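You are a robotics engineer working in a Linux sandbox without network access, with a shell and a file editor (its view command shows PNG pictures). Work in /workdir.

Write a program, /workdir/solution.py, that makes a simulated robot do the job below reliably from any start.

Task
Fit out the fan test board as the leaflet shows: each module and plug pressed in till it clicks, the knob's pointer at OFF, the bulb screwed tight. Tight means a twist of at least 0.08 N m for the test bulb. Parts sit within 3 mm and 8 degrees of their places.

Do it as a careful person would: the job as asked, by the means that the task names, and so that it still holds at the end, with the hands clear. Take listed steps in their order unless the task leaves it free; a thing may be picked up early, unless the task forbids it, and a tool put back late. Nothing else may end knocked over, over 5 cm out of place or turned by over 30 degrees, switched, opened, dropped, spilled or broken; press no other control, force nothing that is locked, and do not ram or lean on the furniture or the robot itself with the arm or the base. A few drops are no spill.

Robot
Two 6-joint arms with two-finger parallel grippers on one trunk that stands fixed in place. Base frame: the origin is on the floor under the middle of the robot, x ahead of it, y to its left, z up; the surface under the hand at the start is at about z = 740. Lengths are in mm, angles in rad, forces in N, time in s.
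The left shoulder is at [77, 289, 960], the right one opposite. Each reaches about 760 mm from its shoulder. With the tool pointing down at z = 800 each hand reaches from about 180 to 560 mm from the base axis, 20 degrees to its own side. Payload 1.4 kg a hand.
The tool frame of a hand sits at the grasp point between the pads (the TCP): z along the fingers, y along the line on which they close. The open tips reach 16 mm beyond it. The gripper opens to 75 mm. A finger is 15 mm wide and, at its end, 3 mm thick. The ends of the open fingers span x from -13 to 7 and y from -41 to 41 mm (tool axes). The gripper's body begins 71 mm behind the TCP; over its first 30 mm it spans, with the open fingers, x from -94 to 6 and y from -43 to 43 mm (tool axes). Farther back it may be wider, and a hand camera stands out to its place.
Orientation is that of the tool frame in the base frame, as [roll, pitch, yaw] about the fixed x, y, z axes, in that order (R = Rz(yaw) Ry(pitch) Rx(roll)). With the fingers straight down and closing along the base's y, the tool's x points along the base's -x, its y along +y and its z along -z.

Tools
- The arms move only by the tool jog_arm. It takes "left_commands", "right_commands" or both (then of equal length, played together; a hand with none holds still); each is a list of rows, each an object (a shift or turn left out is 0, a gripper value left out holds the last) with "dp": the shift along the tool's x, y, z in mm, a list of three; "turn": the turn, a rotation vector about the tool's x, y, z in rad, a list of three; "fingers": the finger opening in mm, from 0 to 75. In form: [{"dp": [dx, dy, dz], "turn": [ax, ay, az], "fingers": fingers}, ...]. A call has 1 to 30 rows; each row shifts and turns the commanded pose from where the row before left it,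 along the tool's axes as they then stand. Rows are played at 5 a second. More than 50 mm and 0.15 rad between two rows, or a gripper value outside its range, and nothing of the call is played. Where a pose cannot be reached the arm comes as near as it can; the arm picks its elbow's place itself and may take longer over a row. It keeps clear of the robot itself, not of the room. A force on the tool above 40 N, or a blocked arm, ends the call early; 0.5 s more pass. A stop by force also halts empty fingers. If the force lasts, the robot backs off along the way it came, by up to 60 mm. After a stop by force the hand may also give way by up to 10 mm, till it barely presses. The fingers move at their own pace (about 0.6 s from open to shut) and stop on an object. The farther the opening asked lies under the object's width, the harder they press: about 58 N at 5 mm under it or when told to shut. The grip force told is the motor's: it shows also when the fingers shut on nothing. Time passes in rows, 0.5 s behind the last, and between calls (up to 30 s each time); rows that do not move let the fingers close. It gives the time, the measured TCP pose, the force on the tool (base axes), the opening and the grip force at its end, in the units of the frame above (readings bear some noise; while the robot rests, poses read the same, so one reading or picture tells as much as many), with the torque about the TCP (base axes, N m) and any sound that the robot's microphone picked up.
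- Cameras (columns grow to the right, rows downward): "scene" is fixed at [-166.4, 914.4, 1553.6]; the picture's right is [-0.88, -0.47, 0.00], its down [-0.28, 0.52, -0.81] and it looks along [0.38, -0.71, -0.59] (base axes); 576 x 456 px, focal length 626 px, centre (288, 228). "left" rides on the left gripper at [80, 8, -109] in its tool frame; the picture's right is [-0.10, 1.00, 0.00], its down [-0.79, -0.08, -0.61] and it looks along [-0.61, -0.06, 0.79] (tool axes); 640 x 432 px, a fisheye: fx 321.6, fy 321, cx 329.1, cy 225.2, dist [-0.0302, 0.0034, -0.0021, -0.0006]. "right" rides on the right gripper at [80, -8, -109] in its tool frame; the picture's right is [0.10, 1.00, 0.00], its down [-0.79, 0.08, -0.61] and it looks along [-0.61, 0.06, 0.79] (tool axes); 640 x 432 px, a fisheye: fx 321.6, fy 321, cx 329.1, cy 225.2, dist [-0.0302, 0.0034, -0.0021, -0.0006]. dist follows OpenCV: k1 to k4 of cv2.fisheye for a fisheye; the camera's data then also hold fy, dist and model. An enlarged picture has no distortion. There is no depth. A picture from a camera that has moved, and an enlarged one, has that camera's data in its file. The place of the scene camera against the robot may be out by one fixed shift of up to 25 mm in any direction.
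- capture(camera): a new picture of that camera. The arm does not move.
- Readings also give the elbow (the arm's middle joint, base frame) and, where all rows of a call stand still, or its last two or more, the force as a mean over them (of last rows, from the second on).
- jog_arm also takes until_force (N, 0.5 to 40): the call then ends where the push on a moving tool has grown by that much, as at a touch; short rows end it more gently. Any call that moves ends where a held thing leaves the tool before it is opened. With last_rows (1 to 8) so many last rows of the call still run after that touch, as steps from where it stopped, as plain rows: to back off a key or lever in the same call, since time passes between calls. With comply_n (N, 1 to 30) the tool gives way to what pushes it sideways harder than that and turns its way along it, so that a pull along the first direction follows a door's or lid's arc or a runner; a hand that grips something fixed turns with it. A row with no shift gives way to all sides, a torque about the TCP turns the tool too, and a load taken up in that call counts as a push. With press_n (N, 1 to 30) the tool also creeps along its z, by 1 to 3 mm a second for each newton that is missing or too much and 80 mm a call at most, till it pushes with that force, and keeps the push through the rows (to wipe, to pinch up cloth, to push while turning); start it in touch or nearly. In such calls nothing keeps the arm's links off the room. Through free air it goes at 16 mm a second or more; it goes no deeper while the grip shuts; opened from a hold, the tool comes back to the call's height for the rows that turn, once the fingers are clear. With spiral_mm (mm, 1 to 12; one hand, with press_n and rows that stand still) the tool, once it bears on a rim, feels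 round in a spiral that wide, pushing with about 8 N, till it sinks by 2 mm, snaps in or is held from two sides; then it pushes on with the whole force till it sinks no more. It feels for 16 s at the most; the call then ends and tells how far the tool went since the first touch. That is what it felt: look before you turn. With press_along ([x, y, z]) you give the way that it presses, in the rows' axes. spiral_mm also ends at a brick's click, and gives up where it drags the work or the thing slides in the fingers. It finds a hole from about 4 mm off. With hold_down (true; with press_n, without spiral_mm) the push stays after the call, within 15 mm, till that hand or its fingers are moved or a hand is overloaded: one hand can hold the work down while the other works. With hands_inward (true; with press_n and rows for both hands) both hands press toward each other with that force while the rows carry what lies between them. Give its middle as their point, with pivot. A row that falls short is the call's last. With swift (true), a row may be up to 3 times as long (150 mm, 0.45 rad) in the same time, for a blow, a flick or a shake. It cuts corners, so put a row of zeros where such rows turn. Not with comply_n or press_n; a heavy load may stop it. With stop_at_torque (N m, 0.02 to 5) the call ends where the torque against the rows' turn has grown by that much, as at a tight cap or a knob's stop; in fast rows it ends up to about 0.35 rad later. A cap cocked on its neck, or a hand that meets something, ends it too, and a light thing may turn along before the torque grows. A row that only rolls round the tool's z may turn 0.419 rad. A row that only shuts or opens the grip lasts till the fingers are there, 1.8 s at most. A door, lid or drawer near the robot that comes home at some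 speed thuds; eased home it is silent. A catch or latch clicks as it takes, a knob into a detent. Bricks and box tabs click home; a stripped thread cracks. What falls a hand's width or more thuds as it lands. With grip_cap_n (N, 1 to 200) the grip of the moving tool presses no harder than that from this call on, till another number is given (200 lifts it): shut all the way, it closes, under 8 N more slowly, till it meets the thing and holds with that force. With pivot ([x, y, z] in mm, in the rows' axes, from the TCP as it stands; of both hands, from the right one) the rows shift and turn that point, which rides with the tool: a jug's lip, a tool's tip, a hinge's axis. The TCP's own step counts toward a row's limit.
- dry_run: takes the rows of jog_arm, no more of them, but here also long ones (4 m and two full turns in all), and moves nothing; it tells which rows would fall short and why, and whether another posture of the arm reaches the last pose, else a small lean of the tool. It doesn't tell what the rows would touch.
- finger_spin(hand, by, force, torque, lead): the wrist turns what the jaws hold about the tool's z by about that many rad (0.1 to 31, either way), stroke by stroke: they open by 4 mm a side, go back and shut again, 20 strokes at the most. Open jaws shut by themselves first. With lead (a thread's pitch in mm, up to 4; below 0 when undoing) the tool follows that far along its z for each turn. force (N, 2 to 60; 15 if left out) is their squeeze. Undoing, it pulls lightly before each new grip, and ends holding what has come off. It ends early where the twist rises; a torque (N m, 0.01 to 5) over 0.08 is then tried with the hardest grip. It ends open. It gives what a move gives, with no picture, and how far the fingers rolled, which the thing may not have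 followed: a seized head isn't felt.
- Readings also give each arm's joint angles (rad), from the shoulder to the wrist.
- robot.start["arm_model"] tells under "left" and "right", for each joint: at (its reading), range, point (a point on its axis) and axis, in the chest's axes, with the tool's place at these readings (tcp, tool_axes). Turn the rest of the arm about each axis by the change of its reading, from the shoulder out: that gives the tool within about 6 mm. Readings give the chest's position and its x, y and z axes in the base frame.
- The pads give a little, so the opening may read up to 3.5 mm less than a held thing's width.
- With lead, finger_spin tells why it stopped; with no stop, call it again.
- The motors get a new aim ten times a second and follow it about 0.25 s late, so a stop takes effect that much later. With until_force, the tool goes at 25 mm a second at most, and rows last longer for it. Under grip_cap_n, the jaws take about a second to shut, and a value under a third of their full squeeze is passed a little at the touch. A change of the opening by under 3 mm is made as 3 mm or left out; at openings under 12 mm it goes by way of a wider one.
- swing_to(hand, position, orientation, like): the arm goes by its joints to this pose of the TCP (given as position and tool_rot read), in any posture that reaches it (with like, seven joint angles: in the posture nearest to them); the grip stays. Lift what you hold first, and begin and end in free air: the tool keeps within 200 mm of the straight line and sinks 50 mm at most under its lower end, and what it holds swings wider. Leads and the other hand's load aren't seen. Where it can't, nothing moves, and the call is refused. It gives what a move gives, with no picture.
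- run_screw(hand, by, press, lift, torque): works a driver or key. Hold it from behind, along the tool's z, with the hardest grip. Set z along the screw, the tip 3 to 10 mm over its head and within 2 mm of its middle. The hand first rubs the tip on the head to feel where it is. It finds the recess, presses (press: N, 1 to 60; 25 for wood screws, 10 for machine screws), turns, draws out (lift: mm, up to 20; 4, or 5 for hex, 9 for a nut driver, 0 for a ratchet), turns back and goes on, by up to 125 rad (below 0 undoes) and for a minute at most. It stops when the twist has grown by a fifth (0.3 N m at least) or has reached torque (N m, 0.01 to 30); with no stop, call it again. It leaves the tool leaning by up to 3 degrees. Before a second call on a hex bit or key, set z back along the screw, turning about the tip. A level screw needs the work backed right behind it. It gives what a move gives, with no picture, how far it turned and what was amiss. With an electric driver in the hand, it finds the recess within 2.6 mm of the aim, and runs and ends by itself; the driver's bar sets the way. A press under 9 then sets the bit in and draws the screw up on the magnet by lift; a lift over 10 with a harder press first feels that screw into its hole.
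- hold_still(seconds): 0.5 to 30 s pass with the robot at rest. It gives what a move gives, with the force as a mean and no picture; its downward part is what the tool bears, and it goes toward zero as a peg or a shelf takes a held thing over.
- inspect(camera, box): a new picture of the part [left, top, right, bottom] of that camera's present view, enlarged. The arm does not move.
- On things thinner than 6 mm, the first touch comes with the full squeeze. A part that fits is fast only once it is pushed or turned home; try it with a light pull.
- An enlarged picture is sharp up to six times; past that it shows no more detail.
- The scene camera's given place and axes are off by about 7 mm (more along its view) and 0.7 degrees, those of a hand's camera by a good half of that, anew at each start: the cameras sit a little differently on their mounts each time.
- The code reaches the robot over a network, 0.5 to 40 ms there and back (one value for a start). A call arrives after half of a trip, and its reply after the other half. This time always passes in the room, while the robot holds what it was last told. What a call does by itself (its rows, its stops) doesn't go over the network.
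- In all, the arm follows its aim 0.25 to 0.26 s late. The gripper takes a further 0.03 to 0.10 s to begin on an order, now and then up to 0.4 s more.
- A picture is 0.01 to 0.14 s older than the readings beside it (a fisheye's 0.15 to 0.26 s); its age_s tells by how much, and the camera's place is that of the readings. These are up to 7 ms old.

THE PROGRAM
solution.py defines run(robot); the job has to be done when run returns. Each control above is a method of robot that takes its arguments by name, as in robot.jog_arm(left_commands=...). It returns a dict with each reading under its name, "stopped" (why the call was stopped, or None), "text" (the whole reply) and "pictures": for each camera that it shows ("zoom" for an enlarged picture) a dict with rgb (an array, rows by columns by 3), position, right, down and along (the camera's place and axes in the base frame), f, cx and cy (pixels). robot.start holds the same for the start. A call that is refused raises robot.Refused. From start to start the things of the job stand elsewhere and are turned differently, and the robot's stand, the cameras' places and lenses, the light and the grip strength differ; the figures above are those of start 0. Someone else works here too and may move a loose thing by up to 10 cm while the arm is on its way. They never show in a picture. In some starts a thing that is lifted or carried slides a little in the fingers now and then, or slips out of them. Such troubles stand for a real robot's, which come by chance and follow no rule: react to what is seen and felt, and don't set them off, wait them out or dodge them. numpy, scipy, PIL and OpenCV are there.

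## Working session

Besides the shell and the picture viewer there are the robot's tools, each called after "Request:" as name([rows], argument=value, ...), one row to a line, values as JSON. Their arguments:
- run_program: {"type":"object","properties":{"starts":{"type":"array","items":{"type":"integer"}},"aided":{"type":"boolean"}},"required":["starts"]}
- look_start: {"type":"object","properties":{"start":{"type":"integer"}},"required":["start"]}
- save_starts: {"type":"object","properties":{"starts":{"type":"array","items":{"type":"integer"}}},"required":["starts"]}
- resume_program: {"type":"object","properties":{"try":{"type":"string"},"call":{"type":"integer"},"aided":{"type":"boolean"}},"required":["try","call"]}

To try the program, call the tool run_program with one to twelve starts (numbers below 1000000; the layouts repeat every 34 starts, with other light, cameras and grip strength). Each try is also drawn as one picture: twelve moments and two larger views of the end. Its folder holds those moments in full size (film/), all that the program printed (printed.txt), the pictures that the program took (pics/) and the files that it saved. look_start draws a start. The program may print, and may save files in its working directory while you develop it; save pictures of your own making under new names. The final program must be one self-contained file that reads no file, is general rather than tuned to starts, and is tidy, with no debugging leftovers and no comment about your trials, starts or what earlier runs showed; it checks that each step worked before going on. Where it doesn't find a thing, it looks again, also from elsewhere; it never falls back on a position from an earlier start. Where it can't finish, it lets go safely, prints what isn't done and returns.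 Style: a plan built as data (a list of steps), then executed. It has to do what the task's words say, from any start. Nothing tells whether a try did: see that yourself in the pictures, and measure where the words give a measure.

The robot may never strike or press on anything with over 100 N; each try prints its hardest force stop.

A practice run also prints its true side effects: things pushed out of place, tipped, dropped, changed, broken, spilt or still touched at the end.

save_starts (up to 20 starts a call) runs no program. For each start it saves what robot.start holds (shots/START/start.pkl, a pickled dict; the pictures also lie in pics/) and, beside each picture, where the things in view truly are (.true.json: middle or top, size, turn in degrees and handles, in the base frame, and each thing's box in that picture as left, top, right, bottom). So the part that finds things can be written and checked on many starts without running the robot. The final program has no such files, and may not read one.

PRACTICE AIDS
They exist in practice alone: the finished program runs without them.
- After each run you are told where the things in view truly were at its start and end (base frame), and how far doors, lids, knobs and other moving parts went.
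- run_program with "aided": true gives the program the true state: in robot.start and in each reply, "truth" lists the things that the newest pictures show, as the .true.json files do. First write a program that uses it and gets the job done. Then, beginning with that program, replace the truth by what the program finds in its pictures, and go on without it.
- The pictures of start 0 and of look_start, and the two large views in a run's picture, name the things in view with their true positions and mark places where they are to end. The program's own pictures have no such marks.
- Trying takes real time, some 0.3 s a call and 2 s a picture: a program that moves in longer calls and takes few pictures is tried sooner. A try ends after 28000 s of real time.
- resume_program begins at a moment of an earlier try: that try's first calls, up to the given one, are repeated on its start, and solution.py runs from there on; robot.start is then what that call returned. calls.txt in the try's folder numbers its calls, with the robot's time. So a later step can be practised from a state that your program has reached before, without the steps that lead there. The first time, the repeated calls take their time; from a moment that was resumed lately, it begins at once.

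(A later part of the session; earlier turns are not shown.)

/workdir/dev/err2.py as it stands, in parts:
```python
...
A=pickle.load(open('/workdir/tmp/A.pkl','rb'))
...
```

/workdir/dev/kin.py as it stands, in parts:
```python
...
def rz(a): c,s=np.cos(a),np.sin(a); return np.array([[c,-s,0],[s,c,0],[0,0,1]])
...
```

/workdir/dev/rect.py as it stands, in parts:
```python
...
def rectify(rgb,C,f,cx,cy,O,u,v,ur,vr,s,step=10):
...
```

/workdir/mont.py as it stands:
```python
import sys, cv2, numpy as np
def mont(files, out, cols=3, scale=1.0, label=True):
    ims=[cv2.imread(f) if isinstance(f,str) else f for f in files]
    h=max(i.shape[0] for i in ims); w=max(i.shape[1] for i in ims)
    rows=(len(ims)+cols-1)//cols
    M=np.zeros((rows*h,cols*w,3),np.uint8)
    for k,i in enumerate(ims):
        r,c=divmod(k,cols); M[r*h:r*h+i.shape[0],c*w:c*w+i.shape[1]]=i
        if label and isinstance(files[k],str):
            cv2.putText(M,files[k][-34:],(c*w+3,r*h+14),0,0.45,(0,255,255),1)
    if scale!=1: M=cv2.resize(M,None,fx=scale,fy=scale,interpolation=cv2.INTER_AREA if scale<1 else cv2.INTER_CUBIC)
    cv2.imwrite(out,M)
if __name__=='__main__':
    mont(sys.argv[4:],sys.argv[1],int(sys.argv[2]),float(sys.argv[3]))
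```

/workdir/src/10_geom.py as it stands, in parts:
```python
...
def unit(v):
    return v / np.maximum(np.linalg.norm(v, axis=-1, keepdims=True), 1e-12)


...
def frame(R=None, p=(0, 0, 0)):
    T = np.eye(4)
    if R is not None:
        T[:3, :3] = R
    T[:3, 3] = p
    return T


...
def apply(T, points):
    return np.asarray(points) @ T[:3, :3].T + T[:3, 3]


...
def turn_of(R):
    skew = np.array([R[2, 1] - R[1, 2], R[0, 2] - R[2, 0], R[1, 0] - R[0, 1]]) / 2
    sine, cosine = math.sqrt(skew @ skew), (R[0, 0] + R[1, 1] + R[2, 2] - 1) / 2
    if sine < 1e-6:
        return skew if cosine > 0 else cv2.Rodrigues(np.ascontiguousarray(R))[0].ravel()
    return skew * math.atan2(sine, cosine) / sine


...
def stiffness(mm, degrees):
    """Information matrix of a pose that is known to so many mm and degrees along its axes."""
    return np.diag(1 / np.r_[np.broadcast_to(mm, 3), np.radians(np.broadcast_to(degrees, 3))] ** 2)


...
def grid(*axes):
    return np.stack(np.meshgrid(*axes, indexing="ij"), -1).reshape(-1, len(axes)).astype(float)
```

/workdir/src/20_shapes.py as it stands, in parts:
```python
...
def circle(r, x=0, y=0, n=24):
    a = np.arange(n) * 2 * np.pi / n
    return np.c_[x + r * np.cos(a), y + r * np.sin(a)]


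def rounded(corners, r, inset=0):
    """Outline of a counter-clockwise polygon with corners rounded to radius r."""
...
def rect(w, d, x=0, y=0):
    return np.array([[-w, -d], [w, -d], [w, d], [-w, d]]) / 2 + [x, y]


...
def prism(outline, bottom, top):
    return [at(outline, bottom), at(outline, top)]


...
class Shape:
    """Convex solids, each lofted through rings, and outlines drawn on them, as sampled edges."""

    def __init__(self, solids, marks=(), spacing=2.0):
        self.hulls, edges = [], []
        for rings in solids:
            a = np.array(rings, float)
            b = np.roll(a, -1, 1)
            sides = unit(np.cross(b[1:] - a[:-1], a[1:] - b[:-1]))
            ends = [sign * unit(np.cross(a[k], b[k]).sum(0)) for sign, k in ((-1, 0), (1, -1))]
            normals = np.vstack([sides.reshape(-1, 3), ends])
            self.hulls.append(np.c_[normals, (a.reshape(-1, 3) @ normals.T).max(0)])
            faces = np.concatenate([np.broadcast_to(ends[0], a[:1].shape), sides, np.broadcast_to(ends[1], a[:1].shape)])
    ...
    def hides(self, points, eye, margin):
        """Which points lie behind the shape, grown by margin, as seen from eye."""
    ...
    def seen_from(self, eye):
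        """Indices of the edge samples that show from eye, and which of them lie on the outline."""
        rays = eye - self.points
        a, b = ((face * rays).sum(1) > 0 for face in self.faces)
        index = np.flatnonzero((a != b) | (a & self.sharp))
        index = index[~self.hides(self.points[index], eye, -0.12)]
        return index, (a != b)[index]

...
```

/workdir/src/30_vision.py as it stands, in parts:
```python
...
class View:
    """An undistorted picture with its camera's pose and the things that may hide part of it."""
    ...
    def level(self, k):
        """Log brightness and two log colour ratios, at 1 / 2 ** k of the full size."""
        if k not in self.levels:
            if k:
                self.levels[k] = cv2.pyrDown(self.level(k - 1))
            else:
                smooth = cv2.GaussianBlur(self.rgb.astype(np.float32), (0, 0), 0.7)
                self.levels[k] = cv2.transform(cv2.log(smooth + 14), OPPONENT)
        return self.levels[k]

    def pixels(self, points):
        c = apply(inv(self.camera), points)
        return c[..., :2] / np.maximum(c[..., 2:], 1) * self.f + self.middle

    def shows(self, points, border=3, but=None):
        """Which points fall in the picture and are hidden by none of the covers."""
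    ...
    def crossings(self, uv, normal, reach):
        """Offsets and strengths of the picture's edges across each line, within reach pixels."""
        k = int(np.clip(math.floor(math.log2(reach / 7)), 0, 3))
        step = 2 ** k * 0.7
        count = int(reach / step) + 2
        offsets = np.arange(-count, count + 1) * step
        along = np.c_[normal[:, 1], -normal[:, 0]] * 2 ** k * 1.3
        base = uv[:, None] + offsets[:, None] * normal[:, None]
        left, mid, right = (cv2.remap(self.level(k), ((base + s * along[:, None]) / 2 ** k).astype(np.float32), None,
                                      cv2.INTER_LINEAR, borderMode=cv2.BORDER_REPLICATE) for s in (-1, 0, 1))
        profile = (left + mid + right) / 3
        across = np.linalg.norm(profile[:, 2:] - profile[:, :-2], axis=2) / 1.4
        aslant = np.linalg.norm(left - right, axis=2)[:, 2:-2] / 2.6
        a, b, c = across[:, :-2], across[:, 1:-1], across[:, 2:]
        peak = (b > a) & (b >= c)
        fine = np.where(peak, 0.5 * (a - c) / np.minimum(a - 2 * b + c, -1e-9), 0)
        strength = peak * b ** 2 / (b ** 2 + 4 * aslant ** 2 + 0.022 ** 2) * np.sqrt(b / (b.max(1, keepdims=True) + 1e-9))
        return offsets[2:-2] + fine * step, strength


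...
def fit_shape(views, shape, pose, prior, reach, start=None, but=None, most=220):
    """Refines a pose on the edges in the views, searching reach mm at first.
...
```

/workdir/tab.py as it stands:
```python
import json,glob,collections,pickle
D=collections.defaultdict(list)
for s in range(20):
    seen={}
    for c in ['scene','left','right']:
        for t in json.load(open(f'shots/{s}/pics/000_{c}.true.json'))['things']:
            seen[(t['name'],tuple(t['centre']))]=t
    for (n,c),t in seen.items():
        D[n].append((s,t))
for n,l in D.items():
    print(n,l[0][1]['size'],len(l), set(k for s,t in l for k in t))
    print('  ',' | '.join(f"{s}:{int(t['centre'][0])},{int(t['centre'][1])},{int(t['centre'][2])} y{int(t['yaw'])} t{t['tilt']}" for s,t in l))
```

View /workdir/tmp/m.png

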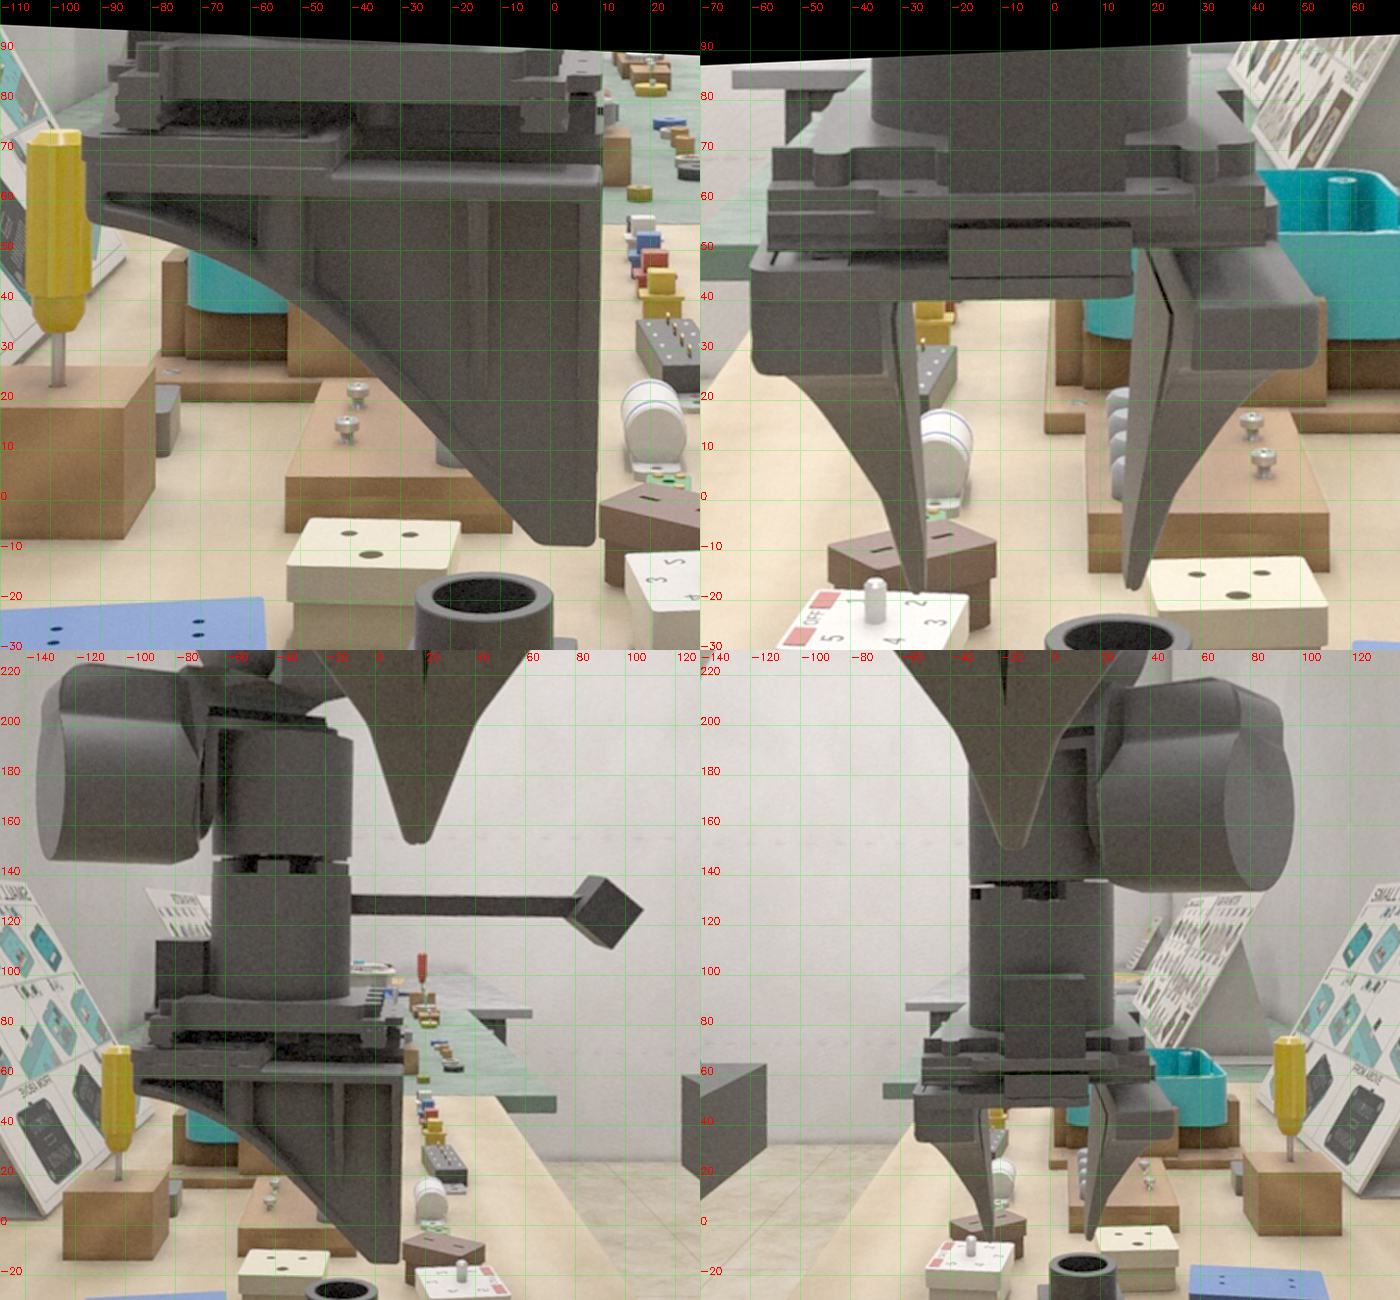

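```bash
cd /workdir
python3 - <<'E'
import pickle,cv2,numpy as np,sys
sys.path.insert(0,'.')
from mont import mont
L=pickle.load(open('runs/007_start0/log.pkl','rb'))
print(len(L),L[0].keys(),L[0]['pic'].keys())
mont([L[i]['pic']['rgb'][...,::-1].copy() for i in (0,5,44,50)],'tmp/m.png',2)
E
cat dev/err3.py | head -70
```

```text
104 dict_keys(['stopped', 'text', 'time_s', 'left_position', 'left_tool_rot', 'left_wrist_force', 'left_mean force', 'left_torque', 'left_grip_width', 'left_finger_force', 'left_joint angles', 'left_elbow', 'right_position', 'right_tool_rot', 'right_wrist_force', 'right_mean force', 'right_torque', 'right_grip_width', 'right_finger_force', 'right_joint angles', 'right_elbow', 'chest position', 'chest axes', 'pictures', 'pic', 'h', 'cmd', 'tag']) dict_keys(['position', 'right', 'down', 'along', 'f', 'cx', 'cy', 'age_s', 'rgb'])
import sys; sys.path.insert(0,'/workdir/dev')
from err2 import *
def tw(p,a,c): return np.r_[np.cross(a,c-p)*np.pi/180,a]
def six_b(T,c): return [np.r_[T[:3,i],0,0,0] for i in range(3)]+[tw(T[:3,3],T[:3,i],c) for i in range(3)]
B0={0:[479,23.5,780.6,-0.55],2:[425,18.5,781,-1.4],5:[461.5,78,787,0.42]}
def build(s,h,dq0=np.zeros(6)):
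    Ls=[l for l in A[s] if l['h']==h];X=[];Y=[]
    b=B0[s];B=mk(rz(np.radians(b[3])-np.pi/2),b[:3])
    for l in Ls:
        q=ik(h,pose(l,h));q=joints(l,h) if q is None else q
        g=grav(h,q);sg=np.clip(np.degrees(q-ik(h,l['cmd']))/np.array([.2,.6,.6,.6,.6,.5]),-1,1)
        T,P,ax=fk(h,q+np.radians(dq0),True);C=T@cam_mount(h);Cm=B@np.linalg.inv(l['T']);c=C[:3,3]
        Y.append(np.r_[diff(C,Cm)])
        J=[tw(P[j],ax[j],c) for j in range(6)]
        f={}
        for i,v in enumerate(six_b(C,c)): f['mount%d'%i]=v
        for i,v in enumerate(six_b(B,c)): f['board%d'%i]=-v
        for j in range(6):
            f['off%d'%j]=J[j];f['comp%d'%j]=J[j]*g[j];f['dir%d'%j]=J[j]*sg[j];f['lin%d'%j]=J[j]*q[j];f['quad%d'%j]=J[j]*q[j]**2;f['gs%d'%j]=J[j]*np.tanh(g[j]/0.05)
            for k in (2,3,4):
                f['sin%d_%d'%(k,j)]=J[j]*np.sin(k*q[j]);f['cos%d_%d'%(k,j)]=J[j]*np.cos(k*q[j])
        for j in range(1,4): d=P[j+1]-P[j];f['len%d'%j]=np.r_[d/np.linalg.norm(d),0,0,0]
        f['rad']=np.r_[(P[1]-P[0])/20,0,0,0];f['lat']=np.r_[ax[1],0,0,0]
        for j in range(1,4):
            d=P[j+1]-P[j];d/=np.linalg.norm(d);f['twist%d'%j]=tw(P[j],d,c);f['bend%d'%j]=tw(P[j],np.cross(d,ax[j]),c)
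        X.append(np.array(list(f.values())).T)
    w=np.array([1,1,1,4,4,4.])
    return (np.array(X)*w[None,:,None]).reshape(-1,len(f)),(np.array(Y)*w).ravel(),list(f)
def solve(X,Y,idx):
    Z=X[:,idx];x=np.linalg.solve(Z.T@Z+1e-3*np.eye(len(idx)),Z.T@Y);return x,Y-Z@x
if __name__=='__main__':
    D=[]
    for s in A:
        for h in SIDE:
            X,Y,N=build(s,h);idx=[i for i,n in enumerate(N) if n[:3] in('mou','off') or n in('board0','board1','board2')]
            x,_=solve(X,Y,idx);dq=np.array([x[idx.index(N.index('off%d'%j))] for j in range(6)])
            D.append(build(s,h,dq)[:2])
    for it in range(16):
        sc=[(np.mean([np.log(solve(X,Y,idx+[i])[1].std()) for X,Y in D]),i) for i in range(len(N)) if i not in idx]
        v,i=min(sc);idx.append(i)
        print(N[i],np.exp(v).round(3),np.array([solve(X,Y,idx)[0][-1] for X,Y in D]), [N[k] for _,k in sorted(sc)[1:3]])
    for k,i in enumerate(idx): print(N[i],np.array([solve(X,Y,idx)[0][k] for X,Y in D]))
    print([solve(X,Y,idx)[1].reshape(-1,6).std(0) for X,Y in D])
```

View /workdir/tmp/m.png

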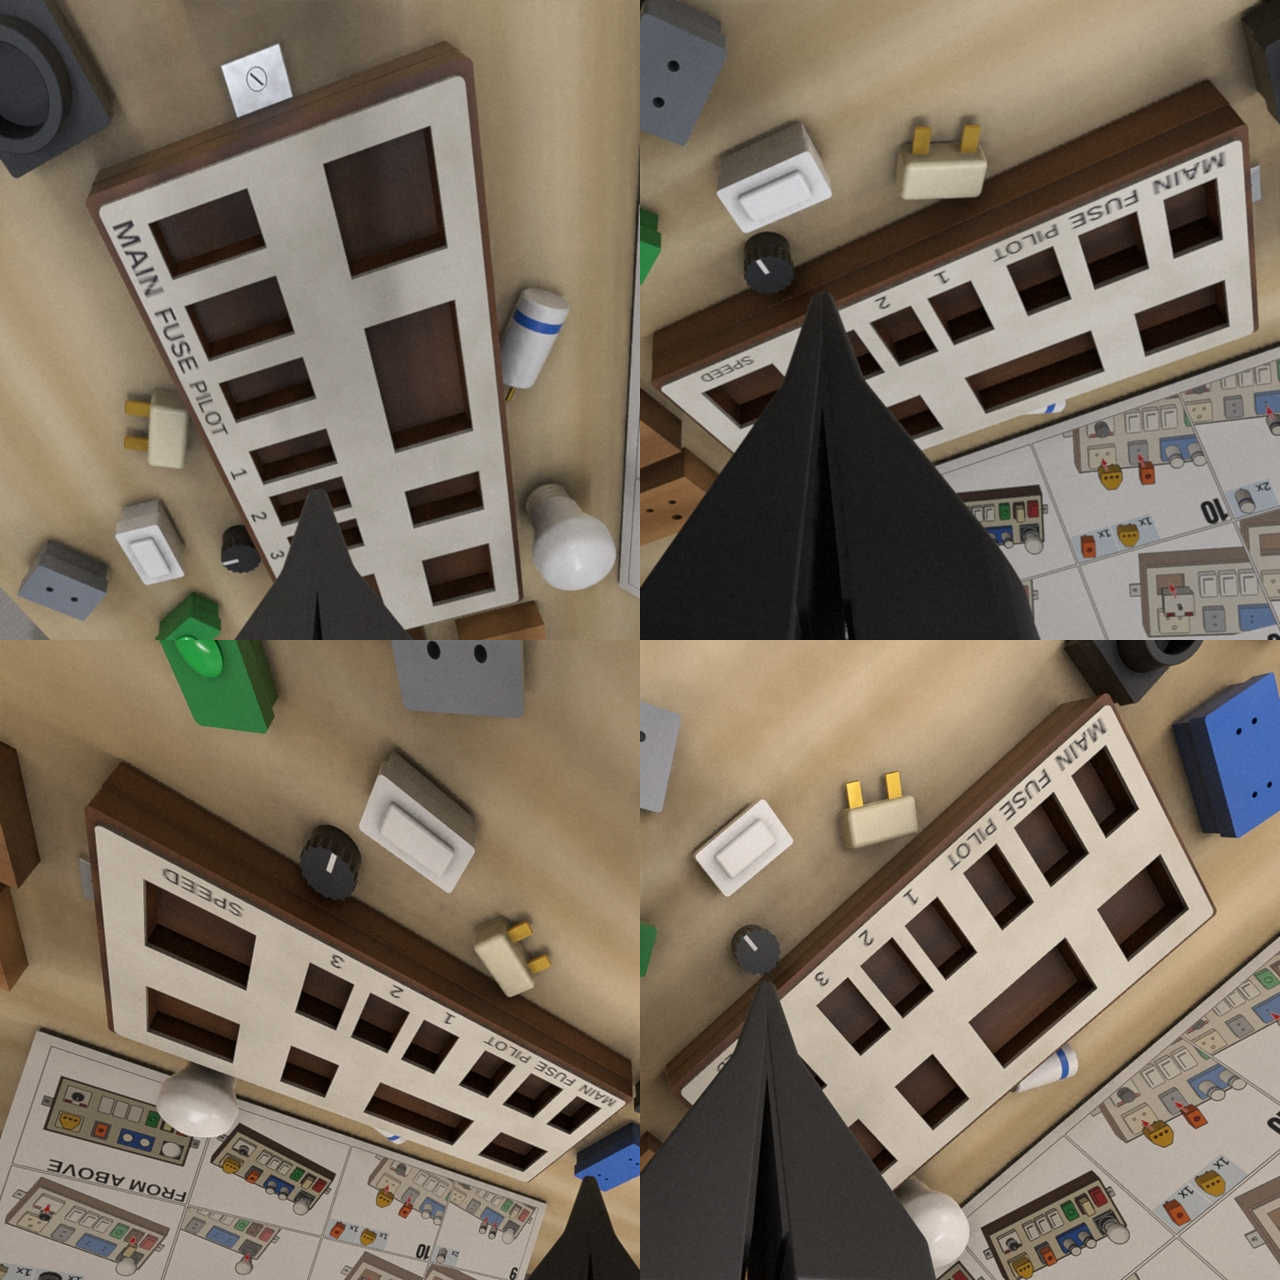

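```bash
cd /workdir; cat > dev/lib.py <<'E'
import sys,glob,pickle,json,time,os
sys.path.insert(0,'/workdir'); sys.path.insert(0,'/workdir/dev')
for _f in sorted(glob.glob('/workdir/src/[0-9]*.py')):
    exec(compile(open(_f).read(),_f,'exec'))
from mont import mont
np.set_printoptions(precision=2,suppress=True,linewidth=170)
def campose(p):
    u,_,v=np.linalg.svd(np.c_[p['right'],p['down'],p['along']]);return frame(u@v,p['position'])
def draw(view,items,gamma=0.7,scale=1,crop=None):
    im=(255*(view.rgb[...,::-1]/255.)**gamma).astype(np.uint8)
    if scale!=1: im=cv2.resize(im,None,fx=scale,fy=scale,interpolation=cv2.INTER_CUBIC)
    im=np.ascontiguousarray(im);allp=[]
    for it in items:
        shape,pose=it[:2];col=it[2] if len(it)>2 else (0,0,255)
        idx,_=shape.seen_from(apply(inv(pose),view.camera[:3,3]))
        P=apply(pose,shape.points[idx]);ok=view.shows(P,but=pose)
        uv=(view.pixels(P)+.5)*scale-.5;allp.append(uv)
        for (u,v),o in zip(uv,ok):
            if o: cv2.circle(im,(int(round(u*8)),int(round(v*8))),6,col,-1,cv2.LINE_AA,3)
    if crop:
        uv=np.vstack(allp);c=(uv.min(0)+uv.max(0))/2;r=(uv.max(0)-uv.min(0)).max()*.6
        M=np.array([[crop/2/r,0,crop/2-c[0]*crop/2/r],[0,crop/2/r,crop/2-c[1]*crop/2/r]])
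        im=cv2.warpAffine(im,M,(crop,crop),flags=cv2.INTER_AREA)
    return im
def show6(T): return np.r_[T[:3,3],np.degrees(turn_of(T[:3,:3]))]
E
cat > dev/b1.py <<'E'
from lib import *
from rect import rectify
W=[(-104,35,44.4),(-24,35,70.4),(52,35,28.4),(116,35,44.4),(-116,-35,22.4),(-80,-35,26.4),(-44,-35,22.4),(-4,-35,22.4),(27,-35,22.4),(58,-35,22.4),(116,-35,44.4)]
S=Shape([prism(rect(1,1),-31,-30)],[(at(rect(w,40.4,x,y),0),(0,0,1)) for x,y,w in W])
L=pickle.load(open('runs/007_start0/log.pkl','rb'))
out=[];ims=[]
for i in (0,1,2,3,4,6,8,50):
    p=L[i]['pic'];v=View(p,campose(p));best=None;t=time.time()
    for d in grid([-20,0,20],[-20,0,20]):
        B=frame(rz(-np.pi/2),[479+d[0],22+d[1],778]);f=fit_shape([v],S,B,stiffness(20,4),14)
        if best is None or f.score>best.score: best=f
    print(i,best.score,show6(best.pose),time.time()-t)
    B=best.pose
    if i in(0,50,2): ims.append(rectify(p['rgb'][...,::-1].copy(),v.camera,p['f'],p['cx'],p['cy'],B[:3,3],B[:3,0],B[:3,1],(-175,175),(-85,85),3.5,10))
mont(ims[:2],'tmp/m.png',1)
E
python3 dev/b1.py
```

```text
0 0.7407733273722649 [474.21  24.78 781.91  -2.37  -0.14 -90.88] 0.1353147029876709
1 0.7252514181134899 [470.17  33.24 776.11  -1.56   2.07 -90.51] 0.10007786750793457
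2 0.6354488066273244 [473.93  25.75 781.61  -2.1    0.11 -91.29] 0.09693694114685059
3 0.7847064793945585 [470.96  28.49 777.19  -1.39   0.74 -90.97] 0.10248970985412598
4 0.8722133432228723 [470.23  26.13 785.14  -1.7   -0.5  -90.98] 0.09753680229187012
6 0.8279110290537319 [469.36  24.33 781.44  -1.87   0.13 -90.76] 0.09761500358581543
8 0.6745345925451116 [470.83  28.64 777.14  -1.97   1.06 -91.01] 0.10083794593811035
50 0.7668969375270509 [481.62  29.28 776.75   0.54   0.63 -90.13] 0.10688185691833496
```

View /workdir/tmp/m.png

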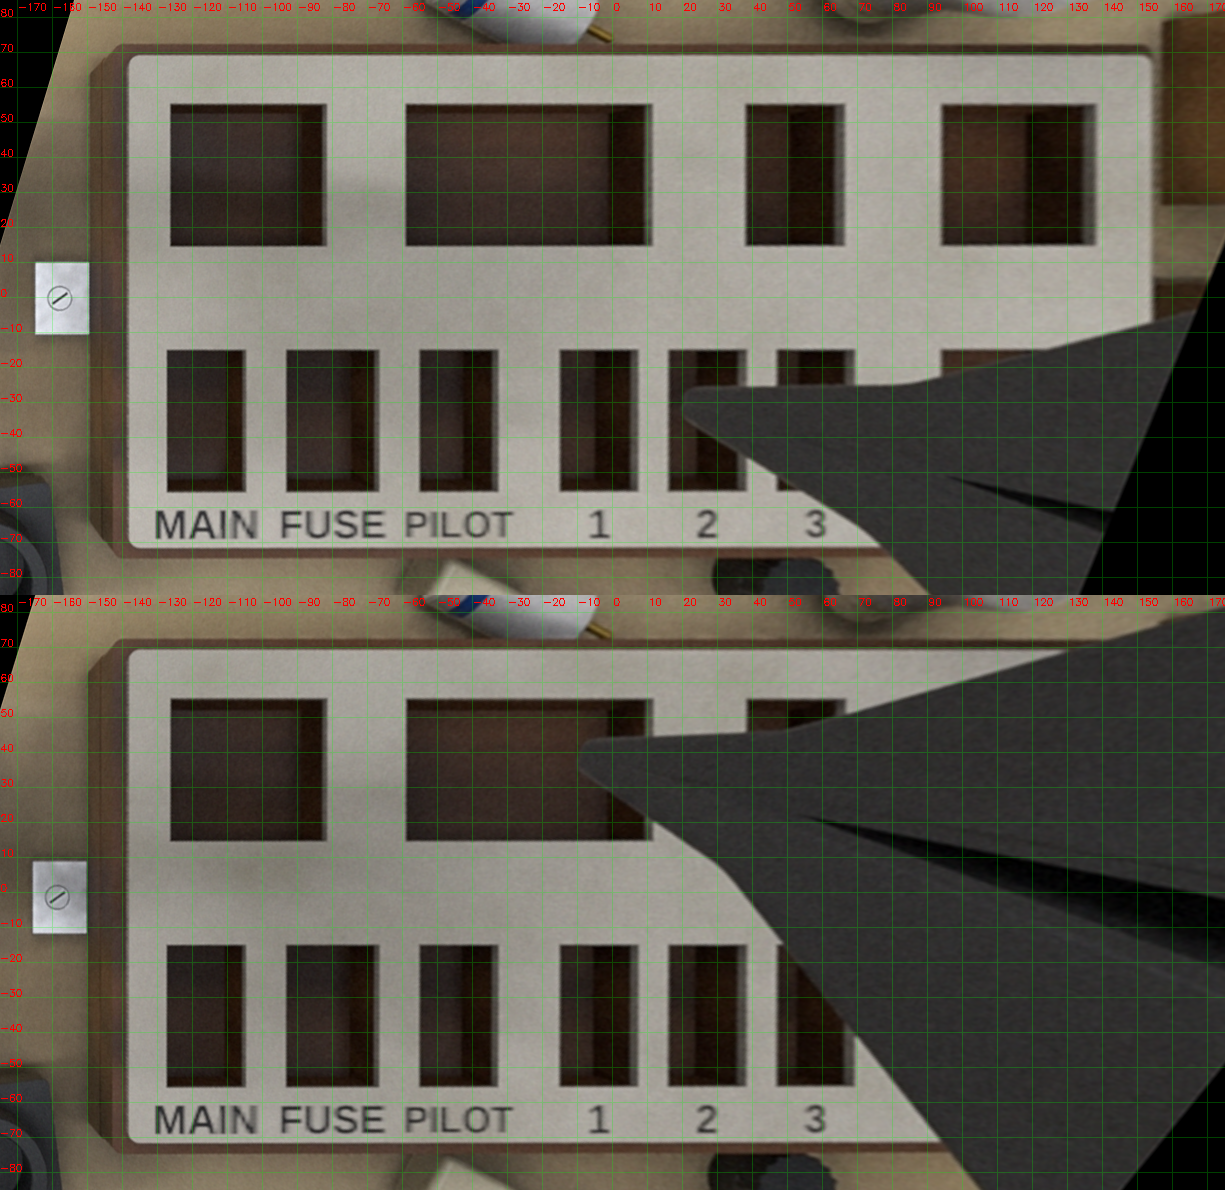

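```bash
cd /workdir; python3 - <<'E'
s=open('src/30_vision.py').read()
s=s.replace('''        """Log brightness and two log colour ratios, at 1 / 2 ** k of the full size."""''','''        """Brightness and two colour differences, at 1 / 2 ** k of the full size."""''')
s=s.replace("cv2.transform(cv2.log(smooth + 14), OPPONENT)","cv2.transform(smooth, OPPONENT)")
s=s.replace("strength = peak * b ** 2 / (b ** 2 + 4 * aslant ** 2 + 0.022 ** 2) * np.sqrt(b / (b.max(1, keepdims=True) + 1e-9))",
"""grain = 0.022 * (profile[:, 2:-2, 0] + 14)
        strength = peak * b ** 2 / (b ** 2 + 4 * aslant ** 2 + grain ** 2) * np.sqrt(b / (b.max(1, keepdims=True) + 1e-9))""")
open('src/30_vision.py','w').write(s)
s=open('src/20_shapes.py').read()
s=s.replace("def __init__(self, solids, marks=(), spacing=2.0):\n        self.hulls, edges = [], []","def __init__(self, solids, marks=(), spacing=2.0, pocketed=False):\n        self.hulls, self.pocketed, edges = [], pocketed, []")
s=s.replace("        index = index[~self.hides(self.points[index], eye, -0.12)]\n","        if not self.pocketed:\n            index = index[~self.hides(self.points[index], eye, -0.12)]\n")
open('src/20_shapes.py','w').write(s)
E
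cat > dev/b2.py <<'E'
from lib import *
W=[(-104,35,44.4),(-24,35,70.4),(52,35,28.4),(116,35,44.4),(-116,-35,22.4),(-80,-35,26.4),(-44,-35,22.4),(-4,-35,22.4),(27,-35,22.4),(58,-35,22.4),(116,-35,44.4)]
def board(W=W,d=40.4,t=3,o=(292,141,8,-1)):
    m=[(at(rect(w,d,x,y),0),(0,0,1)) for x,y,w in W]+[(at(rounded(rect(*o),3),0),(0,0,1))]
    for x,y,w in W:
        c=at(rect(w,d,x,y),-t)
        for a,b in zip(c,np.roll(c,-1,0)):
            u=unit(b-a);m.append((np.array([a+4*u,(a+b)/2]),np.cross([0,0,1],u)))
    return Shape([prism(rect(.1,.1),-31,-30.9)],m,pocketed=True)
if __name__=='__main__':
    S=board();A=pickle.load(open('tmp/A.pkl','rb'));out={}
    import kin
    for s in (0,2,5):
        L=pickle.load(open(f'runs/004_start{s}/log.pkl','rb'));print(len(L),len(A[s]),A[s][0].keys())
        byt={l['time_s']:l for l in L}
        res=[]
        for a in A[s]:
            l=byt[a['time_s']];v=View(l['pic'],np.eye(4))
            f=fit_shape([v],S,a['T'],stiffness(20,4),3,most=700)
            res.append(np.r_[show6(inv(a['T'])@f.pose),f.score]);a['T']=f.pose;a['info']=f.information;a['score']=f.score
        print(np.mean(res,0),np.std(res,0))
    pickle.dump(A,open('tmp/A2.pkl','wb'))
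    cv2.imwrite('tmp/m.png',draw(v,[(S,f.pose)],scale=2))
E
python3 dev/b2.py; cat dev/err2.py | head -30; python3 tab.py 2>/dev/null | head -30
```

```text
48 47 dict_keys(['stopped', 'text', 'time_s', 'left_position', 'left_tool_rot', 'left_wrist_force', 'left_mean force', 'left_torque', 'left_grip_width', 'left_finger_force', 'left_joint angles', 'left_elbow', 'right_position', 'right_tool_rot', 'right_wrist_force', 'right_mean force', 'right_torque', 'right_grip_width', 'right_finger_force', 'right_joint angles', 'right_elbow', 'chest position', 'chest axes', 'pictures', 'pic', 'h', 'cmd', 'quads', 'm', 'T', 'rms'])
[-0.23  0.14  0.18 -0.15  0.03  0.04  0.82] [0.31 0.26 0.36 0.1  0.11 0.04 0.07]
48 42 dict_keys(['stopped', 'text', 'time_s', 'left_position', 'left_tool_rot', 'left_wrist_force', 'left_mean force', 'left_torque', 'left_grip_width', 'left_finger_force', 'left_joint angles', 'left_elbow', 'right_position', 'right_tool_rot', 'right_wrist_force', 'right_mean force', 'right_torque', 'right_grip_width', 'right_finger_force', 'right_joint angles', 'right_elbow', 'chest position', 'chest axes', 'pictures', 'pic', 'h', 'cmd', 'quads', 'm', 'T', 'rms'])
[-0.11  0.26 -0.02 -0.15  0.    0.02  0.84] [0.36 0.23 0.32 0.1  0.12 0.04 0.06]
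48 39 dict_keys(['stopped', 'text', 'time_s', 'left_position', 'left_tool_rot', 'left_wrist_force', 'left_mean force', 'left_torque', 'left_grip_width', 'left_finger_force', 'left_joint angles', 'left_elbow', 'right_position', 'right_tool_rot', 'right_wrist_force', 'right_mean force', 'right_torque', 'right_grip_width', 'right_finger_force', 'right_joint angles', 'right_elbow', 'chest position', 'chest axes', 'pictures', 'pic', 'h', 'cmd', 'quads', 'm', 'T', 'rms'])
[-0.2   0.21  0.13 -0.15 -0.01  0.03  0.81] [0.27 0.28 0.38 0.17 0.12 0.04 0.1 ]
import sys; sys.path.insert(0,'/workdir/dev')
from kin import *
from scipy.optimize import least_squares
A=pickle.load(open('/workdir/tmp/A.pkl','rb'))
def grav(h,q):
    T,P,ax=fk(h,q,True)
    ms=[(1,1.4,(P[1]+P[2])/2),(2,1.0,(P[2]+P[3])/2),(3,0.47,(P[3]+P[4])/2),(4,0.4,P[4]),(5,0.8,(T@[-38,0,-100,1])[:3])]
    return np.array([sum(ax[j]@np.cross(c-P[j],[0,0,-9.81e-3*m]) for k,m,c in ms if k>=j) for j in range(6)])
def six(x): return mk(Rot.from_rotvec(np.radians(x[3:6])).as_matrix(),x[:3])
def fit(s,use,show=True):
    Ls=A[s]
    for l in Ls:
        h=l['h'];l['q']=ik(h,pose(l,h));
        if l['q'] is None: l['q']=joints(l,h)
        l['g']=grav(h,l['q']);l['sg']=np.clip(np.degrees(l['q']-ik(h,l['cmd']))/np.array([.2,.6,.6,.6,.6,.5]),-1,1)
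    def res(x):
        B=mk(rz(x[3]-np.pi/2),x[:3]);out=[]
        for l in Ls:
            h=l['h'];y=x[4:34] if h=='left' else x[34:]
            dq=use[0]*y[6:12]+use[1]*y[12:18]*l['g']+use[2]*y[18:24]*l['sg']+use[3]*y[24:30]*np.tanh(l['g']/0.1)
            C=fk(h,l['q']+np.radians(dq))@cam_mount(h)@six(y[:6])
            D=np.linalg.inv(B)@C@l['T']
            Cm=B@np.linalg.inv(l['T'])
            out.append(np.r_[(C[:3,3]-Cm[:3,3]),5*np.degrees(Rot.from_matrix(D[:3,:3]).as_rotvec())])
        return np.r_[np.ravel(out),x[4:]*0.05]
    x=np.zeros(64);x[:3]=[480,20,775]
    r=least_squares(res,x,loss='soft_l1');e=r.fun[:len(Ls)*6].reshape(-1,6)
    print(s,use,'board',r.x[:3],np.degrees(r.x[3]).round(2),'rms',e[:,:3].std(0),e[:,3:].std(0)/5)
    if show:
        for y in (r.x[4:34],r.x[34:]): print('  mount',y[:6],'off',y[6:12],'comp',y[12:18],'\n      dir',y[18:24],'gs',y[24:30])
bulb holder [48.0, 44.0, 46.0] 20 {'foot_top_z', 'yaw', 'size', 'name', 'centre', 'box', 'tilt'}
   0:396,208,763 y97 t0 | 1:709,269,763 y-21 t0 | 2:466,267,763 y-1 t0 | 3:511,213,763 y152 t0 | 4:341,133,763 y56 t0 | 5:599,363,763 y89 t0 | 6:748,223,763 y111 t0 | 7:549,327,763 y-41 t0 | 8:456,224,763 y103 t0 | 9:568,291,763 y-77 t0 | 10:605,245,763 y-123 t0 | 11:488,231,763 y-121 t0 | 12:602,218,763 y-66 t0 | 13:484,285,763 y169 t0 | 14:574,347,763 y31 t0 | 15:475,221,763 y5 t0 | 16:350,236,763 y84 t0 | 17:360,169,763 y114 t0 | 18:449,303,763 y-23 t0 | 19:328,207,763 y46 t0
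capacitor socket [74.0, 44.0, 27.0] 20 {'foot_top_z', 'yaw', 'size', 'name', 'centre', 'box', 'tilt'}
   0:493,232,753 y-9 t0 | 1:557,278,753 y36 t0 | 2:264,295,753 y-105 t0 | 3:343,100,753 y-13 t0 | 4:437,287,753 y120 t0 | 5:511,313,753 y151 t0 | 6:565,182,753 y76 t0 | 7:426,20,753 y22 t0 | 8:357,203,753 y-102 t0 | 9:578,198,753 y-74 t0 | 10:453,310,753 y166 t0 | 11:390,305,753 y-85 t0 | 12:477,164,753 y43 t0 | 13:579,246,753 y155 t0 | 14:467,292,753 y-169 t0 | 15:544,327,753 y-149 t0 | 16:528,303,753 y-155 t0 | 17:459,161,753 y2 t0 | 18:647,294,753 y-118 t0 | 19:538,339,753 y55 t0
two-pin socket [32.0, 44.0, 27.0] 20 {'foot_top_z', 'yaw', 'size', 'name', 'centre', 'box', 'tilt'}
   0:273,-26,753 y34 t0 | 1:699,-317,753 y110 t0 | 2:271,-91,753 y-121 t0 | 3:332,-406,753 y-157 t0 | 4:264,-323,753 y-174 t0 | 5:296,-181,753 y17 t0 | 6:322,41,753 y84 t0 | 7:484,-425,753 y82 t0 | 8:277,-361,753 y97 t0 | 9:319,51,753 y-114 t0 | 10:424,72,753 y114 t0 | 11:266,61,753 y117 t0 | 12:344,-160,753 y176 t0 | 13:385,-195,753 y-13 t0 | 14:360,85,753 y-52 t0 | 15:740,-322,753 y55 t0 | 16:387,-339,753 y-40 t0 | 17:502,-507,753 y94 t0 | 18:335,35,753 y-65 t0 | 19:307,-126,753 y160 t0
three-pin socket [48.0, 44.0, 27.0] 20 {'foot_top_z', 'yaw', 'size', 'name', 'centre', 'box', 'tilt'}
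   0:431,306,753 y-176 t0 | 1:340,216,753 y19 t0 | 2:306,129,753 y26 t0 | 3:573,138,753 y-96 t0 | 4:545,298,753 y169 t0 | 5:263,228,753 y-118 t0 | 6:304,222,753 y-98 t0 | 7:455,166,753 y175 t0 | 8:286,327,753 y-37 t0 | 9:478,389,753 y9 t0 | 10:547,342,753 y-142 t0 | 11:290,254,753 y-89 t0 | 12:491,253,753 y-60 t0 | 13:363,329,753 y-60 t0 | 14:437,384,753 y-157 t0 | 15:599,242,753 y106 t0 | 16:290,348,753 y136 t0 | 17:246,192,753 y153 t0 | 18:351,191,753 y-168 t0 | 19:345,367,753 y102 t0
main switch [26.0, 44.0, 31.0] 20 {'foot_top_z', 'yaw', 'size', 'name', 'centre', 'box', 'tilt'}
   0:283,-263,755 y77 t0 | 1:324,-228,755 y33 t0 | 2:234,143,755 y-45 t0 | 3:326,8,755 y-34 t0 | 4:338,39,755 y-83 t0 | 5:312,-18,755 y-44 t0 | 6:351,110,755 y84 t0 | 7:424,-81,755 y-13 t0 | 8:372,90,755 y-26 t0 | 9:327,227,755 y-73 t0 | 10:414,145,755 y-7 t0 | 11:290,-173,755 y-15 t0 | 12:367,-26,755 y-97 t0 | 13:348,164,755 y-146 t0 | 14:408,175,755 y57 t0 | 15:421,-196,755 y-26 t0 | 16:366,127,755 y72 t0 | 17:307,-108,755 y58 t0 | 18:345,95,755 y114 t0 | 19:249,-92,755 y21 t0
fuse base [30.0, 44.0, 27.0] 20 {'foot_top_z', 'yaw', 'size', 'name', 'centre', 'box', 'tilt'}
   0:336,344,753 y127 t0 | 1:623,13,753 y-11 t0 | 2:336,-23,753 y0 t0 | 3:437,129,753 y69 t0 | 4:310,334,753 y111 t0 | 5:333,-118,753 y75 t0 | 6:278,-83,753 y-107 t0 | 7:411,304,753 y33 t0 | 8:558,245,753 y1 t0 | 9:273,368,753 y35 t0 | 10:323,-65,753 y6 t0 | 11:280,118,753 y-88 t0 | 12:292,162,753 y-95 t0 | 13:627,162,753 y172 t0 | 14:380,300,753 y-117 t0 | 15:375,206,753 y-77 t0 | 16:431,355,753 y13 t0 | 17:227,-276,753 y112 t0 | 18:546,304,753 y144 t0 | 19:257,109,753 y-91 t0
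pilot lamp [26.0, 44.0, 32.0] 20 {'foot_top_z', 'yaw', 'size', 'name', 'centre', 'box', 'tilt'}
   0:325,-97,756 y121 t0 | 1:318,-337,756 y-16 t0 | 2:275,-21,756 y125 t0 | 3:336,-496,756 y-20 t0 | 4:722,-215,756 y-89 t0 | 5:309,95,756 y-117 t0 | 6:292,-149,756 y-149 t0 | 7:440,-347,756 y10 t0 | 8:253,-69,756 y-62 t0 | 9:271,-318,756 y-163 t0 | 10:388,-97,756 y-69 t0 | 11:317,-326,756 y-145 t0 | 12:359,-84,756 y-39 t0 | 13:320,-237,756 y83 t0 | 14:521,-353,756 y133 t0 | 15:680,16,756 y80 t0 | 16:311,-137,756 y116 t0 | 17:237,-70,756 y-116 t0 | 18:584,-8,756 y165 t0 | 19:308,-303,756 y167 t0
rocker switch [26.0, 44.0, 31.0] 60 {'foot_top_z', 'yaw', 'size', 'name', 'centre', 'box', 'tilt'}
   0:257,113,755 y-120 t0 | 0:338,-16,755 y-3 t0 | 0:488,-434,755 y-154 t0 | 1:390,63,755 y33 t0 | 1:355,-83,755 y26 t0 | 1:405,-16,755 y74 t0 | 2:306,-218,755 y160 t0 | 2:525,-41,755 y11 t0 | 2:270,46,755 y52 t0 | 3:327,181,755 y84 t0 | 3:613,-77,755 y179 t0 | 3:418,26,755 y50 t0 | 4:320,210,755 y-123 t0 | 4:575,121,755 y72 t0 | 4:274,38,755 y172 t0 | 5:318,159,755 y78 t0 | 5:383,-43,755 y4 t0 | 5:239,127,755 y-169 t0 | 6:356,-130,755 y-19 t0 | 6:285,147,755 y120 t0 | 6:371,-243,755 y-2 t0 | 7:384,-159,755 y-177 t0 | 7:376,117,755 y140 t0 | 7:360,-287,755 y-68 t0 | 8:281,36,755 y-87 t0 | 8:343,-125,755 y53 t0 | 8:363,18,755 y-167 t0 | 9:275,153,755 y-63 t0 | 9:569,15,755 y18 t0 | 9:352,-95,755 y98 t0 | 10:324,148,755 y-52 t0 | 10:397,-159,755 y141 t0 | 10:364,82,755 y-9 t0 | 11:261,-22,755 y-53 t0 | 11:329,43,755 y29 t0 | 11:269,-97,755 y11 t0 | 12:412,-149,755 y-98 t0 | 12:369,222,755 y-94 t0 | 12:638,-158,755 y156 t0 | 13:370,34,755 y100 t0 | 13:344,-28,755 y49 t0 | 13:403,-301,755 y-23 t0 | 14:670,189,755 y-156 t0 | 14:442,-6,755 y153 t0 | 14:423,-87,755 y-158 t0 | 15:407,-99,755 y137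 t0 | 15:678,165,755 y-29 t0 | 15:462,-288,755 y102 t0 | 16:282,146,755 y115 t0 | 16:271,34,755 y15 t0 | 16:310,-43,755 y-57 t0 | 17:262,-210,755 y-161 t0 | 17:310,-33,755 y0 t0 | 17:325,-180,755 y128 t0 | 18:486,228,755 y138 t0 | 18:272,72,755 y164 t0 | 18:415,196,755 y18 t0 | 19:325,96,755 y88 t0 | 19:263,-20,755 y112 t0 | 19:339,18,755 y164 t0
fan regulator [48.0, 44.0, 38.0] 20 {'foot_top_z', 'yaw', 'size', 'name', 'centre', 'box', 'tilt'}
   0:331,275,759 y83 t0 | 1:463,202,759 y-142 t0 | 2:340,222,759 y-62 t0 | 3:332,-105,759 y92 t0 | 4:431,384,759 y111 t0 | 5:367,316,759 y52 t0 | 6:386,209,759 y-165 t0 | 7:377,234,759 y-4 t0 | 8:361,300,759 y-8 t0 | 9:370,289,759 y-175 t0 | 10:362,286,759 y91 t0 | 11:223,263,759 y75 t0 | 12:360,93,759 y65 t0 | 13:365,243,759 y-80 t0 | 14:438,96,759 y-176 t0 | 15:370,108,759 y-70 t0 | 16:273,273,759 y-3 t0 | 17:272,94,759 y4 t0 | 18:296,308,759 y117 t0 | 19:434,276,759 y-71 t0
test bulb [45.0, 45.0, 72.0] 20 {'foot_top_z', 'yaw', 'size', 'name', 'centre', 'box', 'tilt'}
   0:576,-79,776 y157 t0 | 1:407,-327,776 y172 t0 | 2:466,-287,782 y-99 t0 | 3:609,-248,776 y41 t0 | 4:350,-208,776 y131 t0 | 5:615,-211,759 y84 t78 | 6:520,-201,776 y-28 t0 | 7:639,-306,782 y-86 t0 | 8:517,-287,782 y-87 t0 | 9:620,-205,776 y-43 t0 | 10:592,-272,782 y-91 t0 | 11:467,-293,782 y-100 t0 | 12:608,-431,776 y-143 t0 | 13:690,-214,776 y90 t0 | 14:777,-190,776 y-133 t0 | 15:729,-248,776 y134 t0 | 16:577,-114,776 y28 t0 | 17:619,-364,776 y47 t0 | 18:518,-407,759 y171 t78 | 19:383,-72,776 y-104 t0
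fuse carrier [18.0, 38.0, 33.0] 20 {'foot_top_z', 'yaw', 'size', 'name', 'centre', 'box', 'tilt'}
   0:373,53,749 y16 t90 | 1:462,-211,749 y-160 t90 | 2:589,-273,749 y-35 t90 | 3:314,-318,749 y78 t90 | 4:445,-363,749 y-180 t90 | 5:293,-258,749 y116 t90 | 6:274,-291,749 y-105 t90 | 7:331,-30,749 y-11 t90 | 8:579,65,749 y-169 t90 | 9:372,-322,749 y-115 t90 | 10:522,-365,749 y-1 t90 | 11:554,-297,749 y91 t90 | 12:533,-417,749 y34 t90 | 13:411,-7,749 y143 t90 | 14:483,-234,749 y113 t90 | 15:450,-18,749 y172 t90 | 16:466,-321,749 y-95 t90 | 17:531,-79,749 y-113 t90 | 18:324,-173,749 y-155 t90 | 19:599,-193,749 y-174 t90
regulator knob [24.0, 24.0, 19.0] 20 {'foot_top_z', 'yaw', 'size', 'name', 'centre', 'box', 'tilt'}
   0:384,-45,749 y88 t0 | 1:400,-389,749 y113 t0 | 2:365,-418,749 y21 t0 | 3:367,-248,749 y-149 t0 | 4:313,-135,749 y-53 t0 | 5:269,-329,749 y123 t0 | 6:518,-450,749 y-106 t0 | 7:452,-208,749 y-23 t0 | 8:298,-15,749 y157 t0 | 9:536,-368,749 y-20 t0 | 10:311,-146,749 y-51 t0 | 11:395,-146,749 y-125 t0 | 12:413,-364,749 y107 t0 | 13:417,-91,749 y-43 t0 | 14:428,-239,749 y126 t0 | 15:657,-413,749 y-41 t0 | 16:346,75,749 y14 t0 | 17:361,-527,749 y5 t0 | 18:343,-323,749 y77 t0 | 19:362,-224,749 y112 t0
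test capacitor [24.0, 24.0, 53.0] 40 {'foot_top_z', 'yaw', 'size', 'name', 'centre', 'box', 'tilt'}
   0:566,36,752 y-28 t90 | 0:416,-320,766 y1 t6 | 1:367,-191,752 y29 t90 | 1:387,-132,752 y-119 t90 | 2:271,-161,752 y29 t90 | 2:422,-359,752 y113 t90 | 3:420,-421,752 y-162 t90 | 3:439,-325,766 y68 t4 | 4:482,-279,759 y-1 t46 | 4:488,-117,752 y-57 t90 | 5:447,-350,752 y-77 t90 | 5:249,-42,752 y-34 t90 | 6:574,-109,752 y122 t90 | 6:319,-245,752 y-45 t90 | 7:412,-224,752 y-69 t90 | 7:681,-14,752 y80 t90 | 8:372,-329,752 y-165 t90 | 8:534,-349,752 y118 t90 | 9:489,-266,752 y156 t90 | 9:389,-266,752 y-162 t90 | 10:405,-53,752 y55 t90 | 10:460,-372,752 y-77 t90 | 11:452,-363,752 y-76 t90 | 11:238,-342,752 y6 t90 | 12:308,-178,752 y20 t90 | 12:403,-211,752 y-1 t90 | 13:521,-168,752 y-103 t90 | 13:475,-412,752 y-129 t90 | 14:565,-315,752 y-87 t90 | 14:418,-198,752 y175 t90 | 15:692,-127,752 y120 t90 | 15:361,-81,752 y148 t90 | 16:374,-127,752 y-14 t90 | 16:333,52,752 y39 t90 | 17:244,-157,752 y60 t90 | 17:535,-123,752 y152 t90 | 18:261,-249,752 y18 t90 | 18:339,-24,752 y169 t90 | 19:484,-396,752 y8 t90 | 19:468,-118,752 y-90 t90
```

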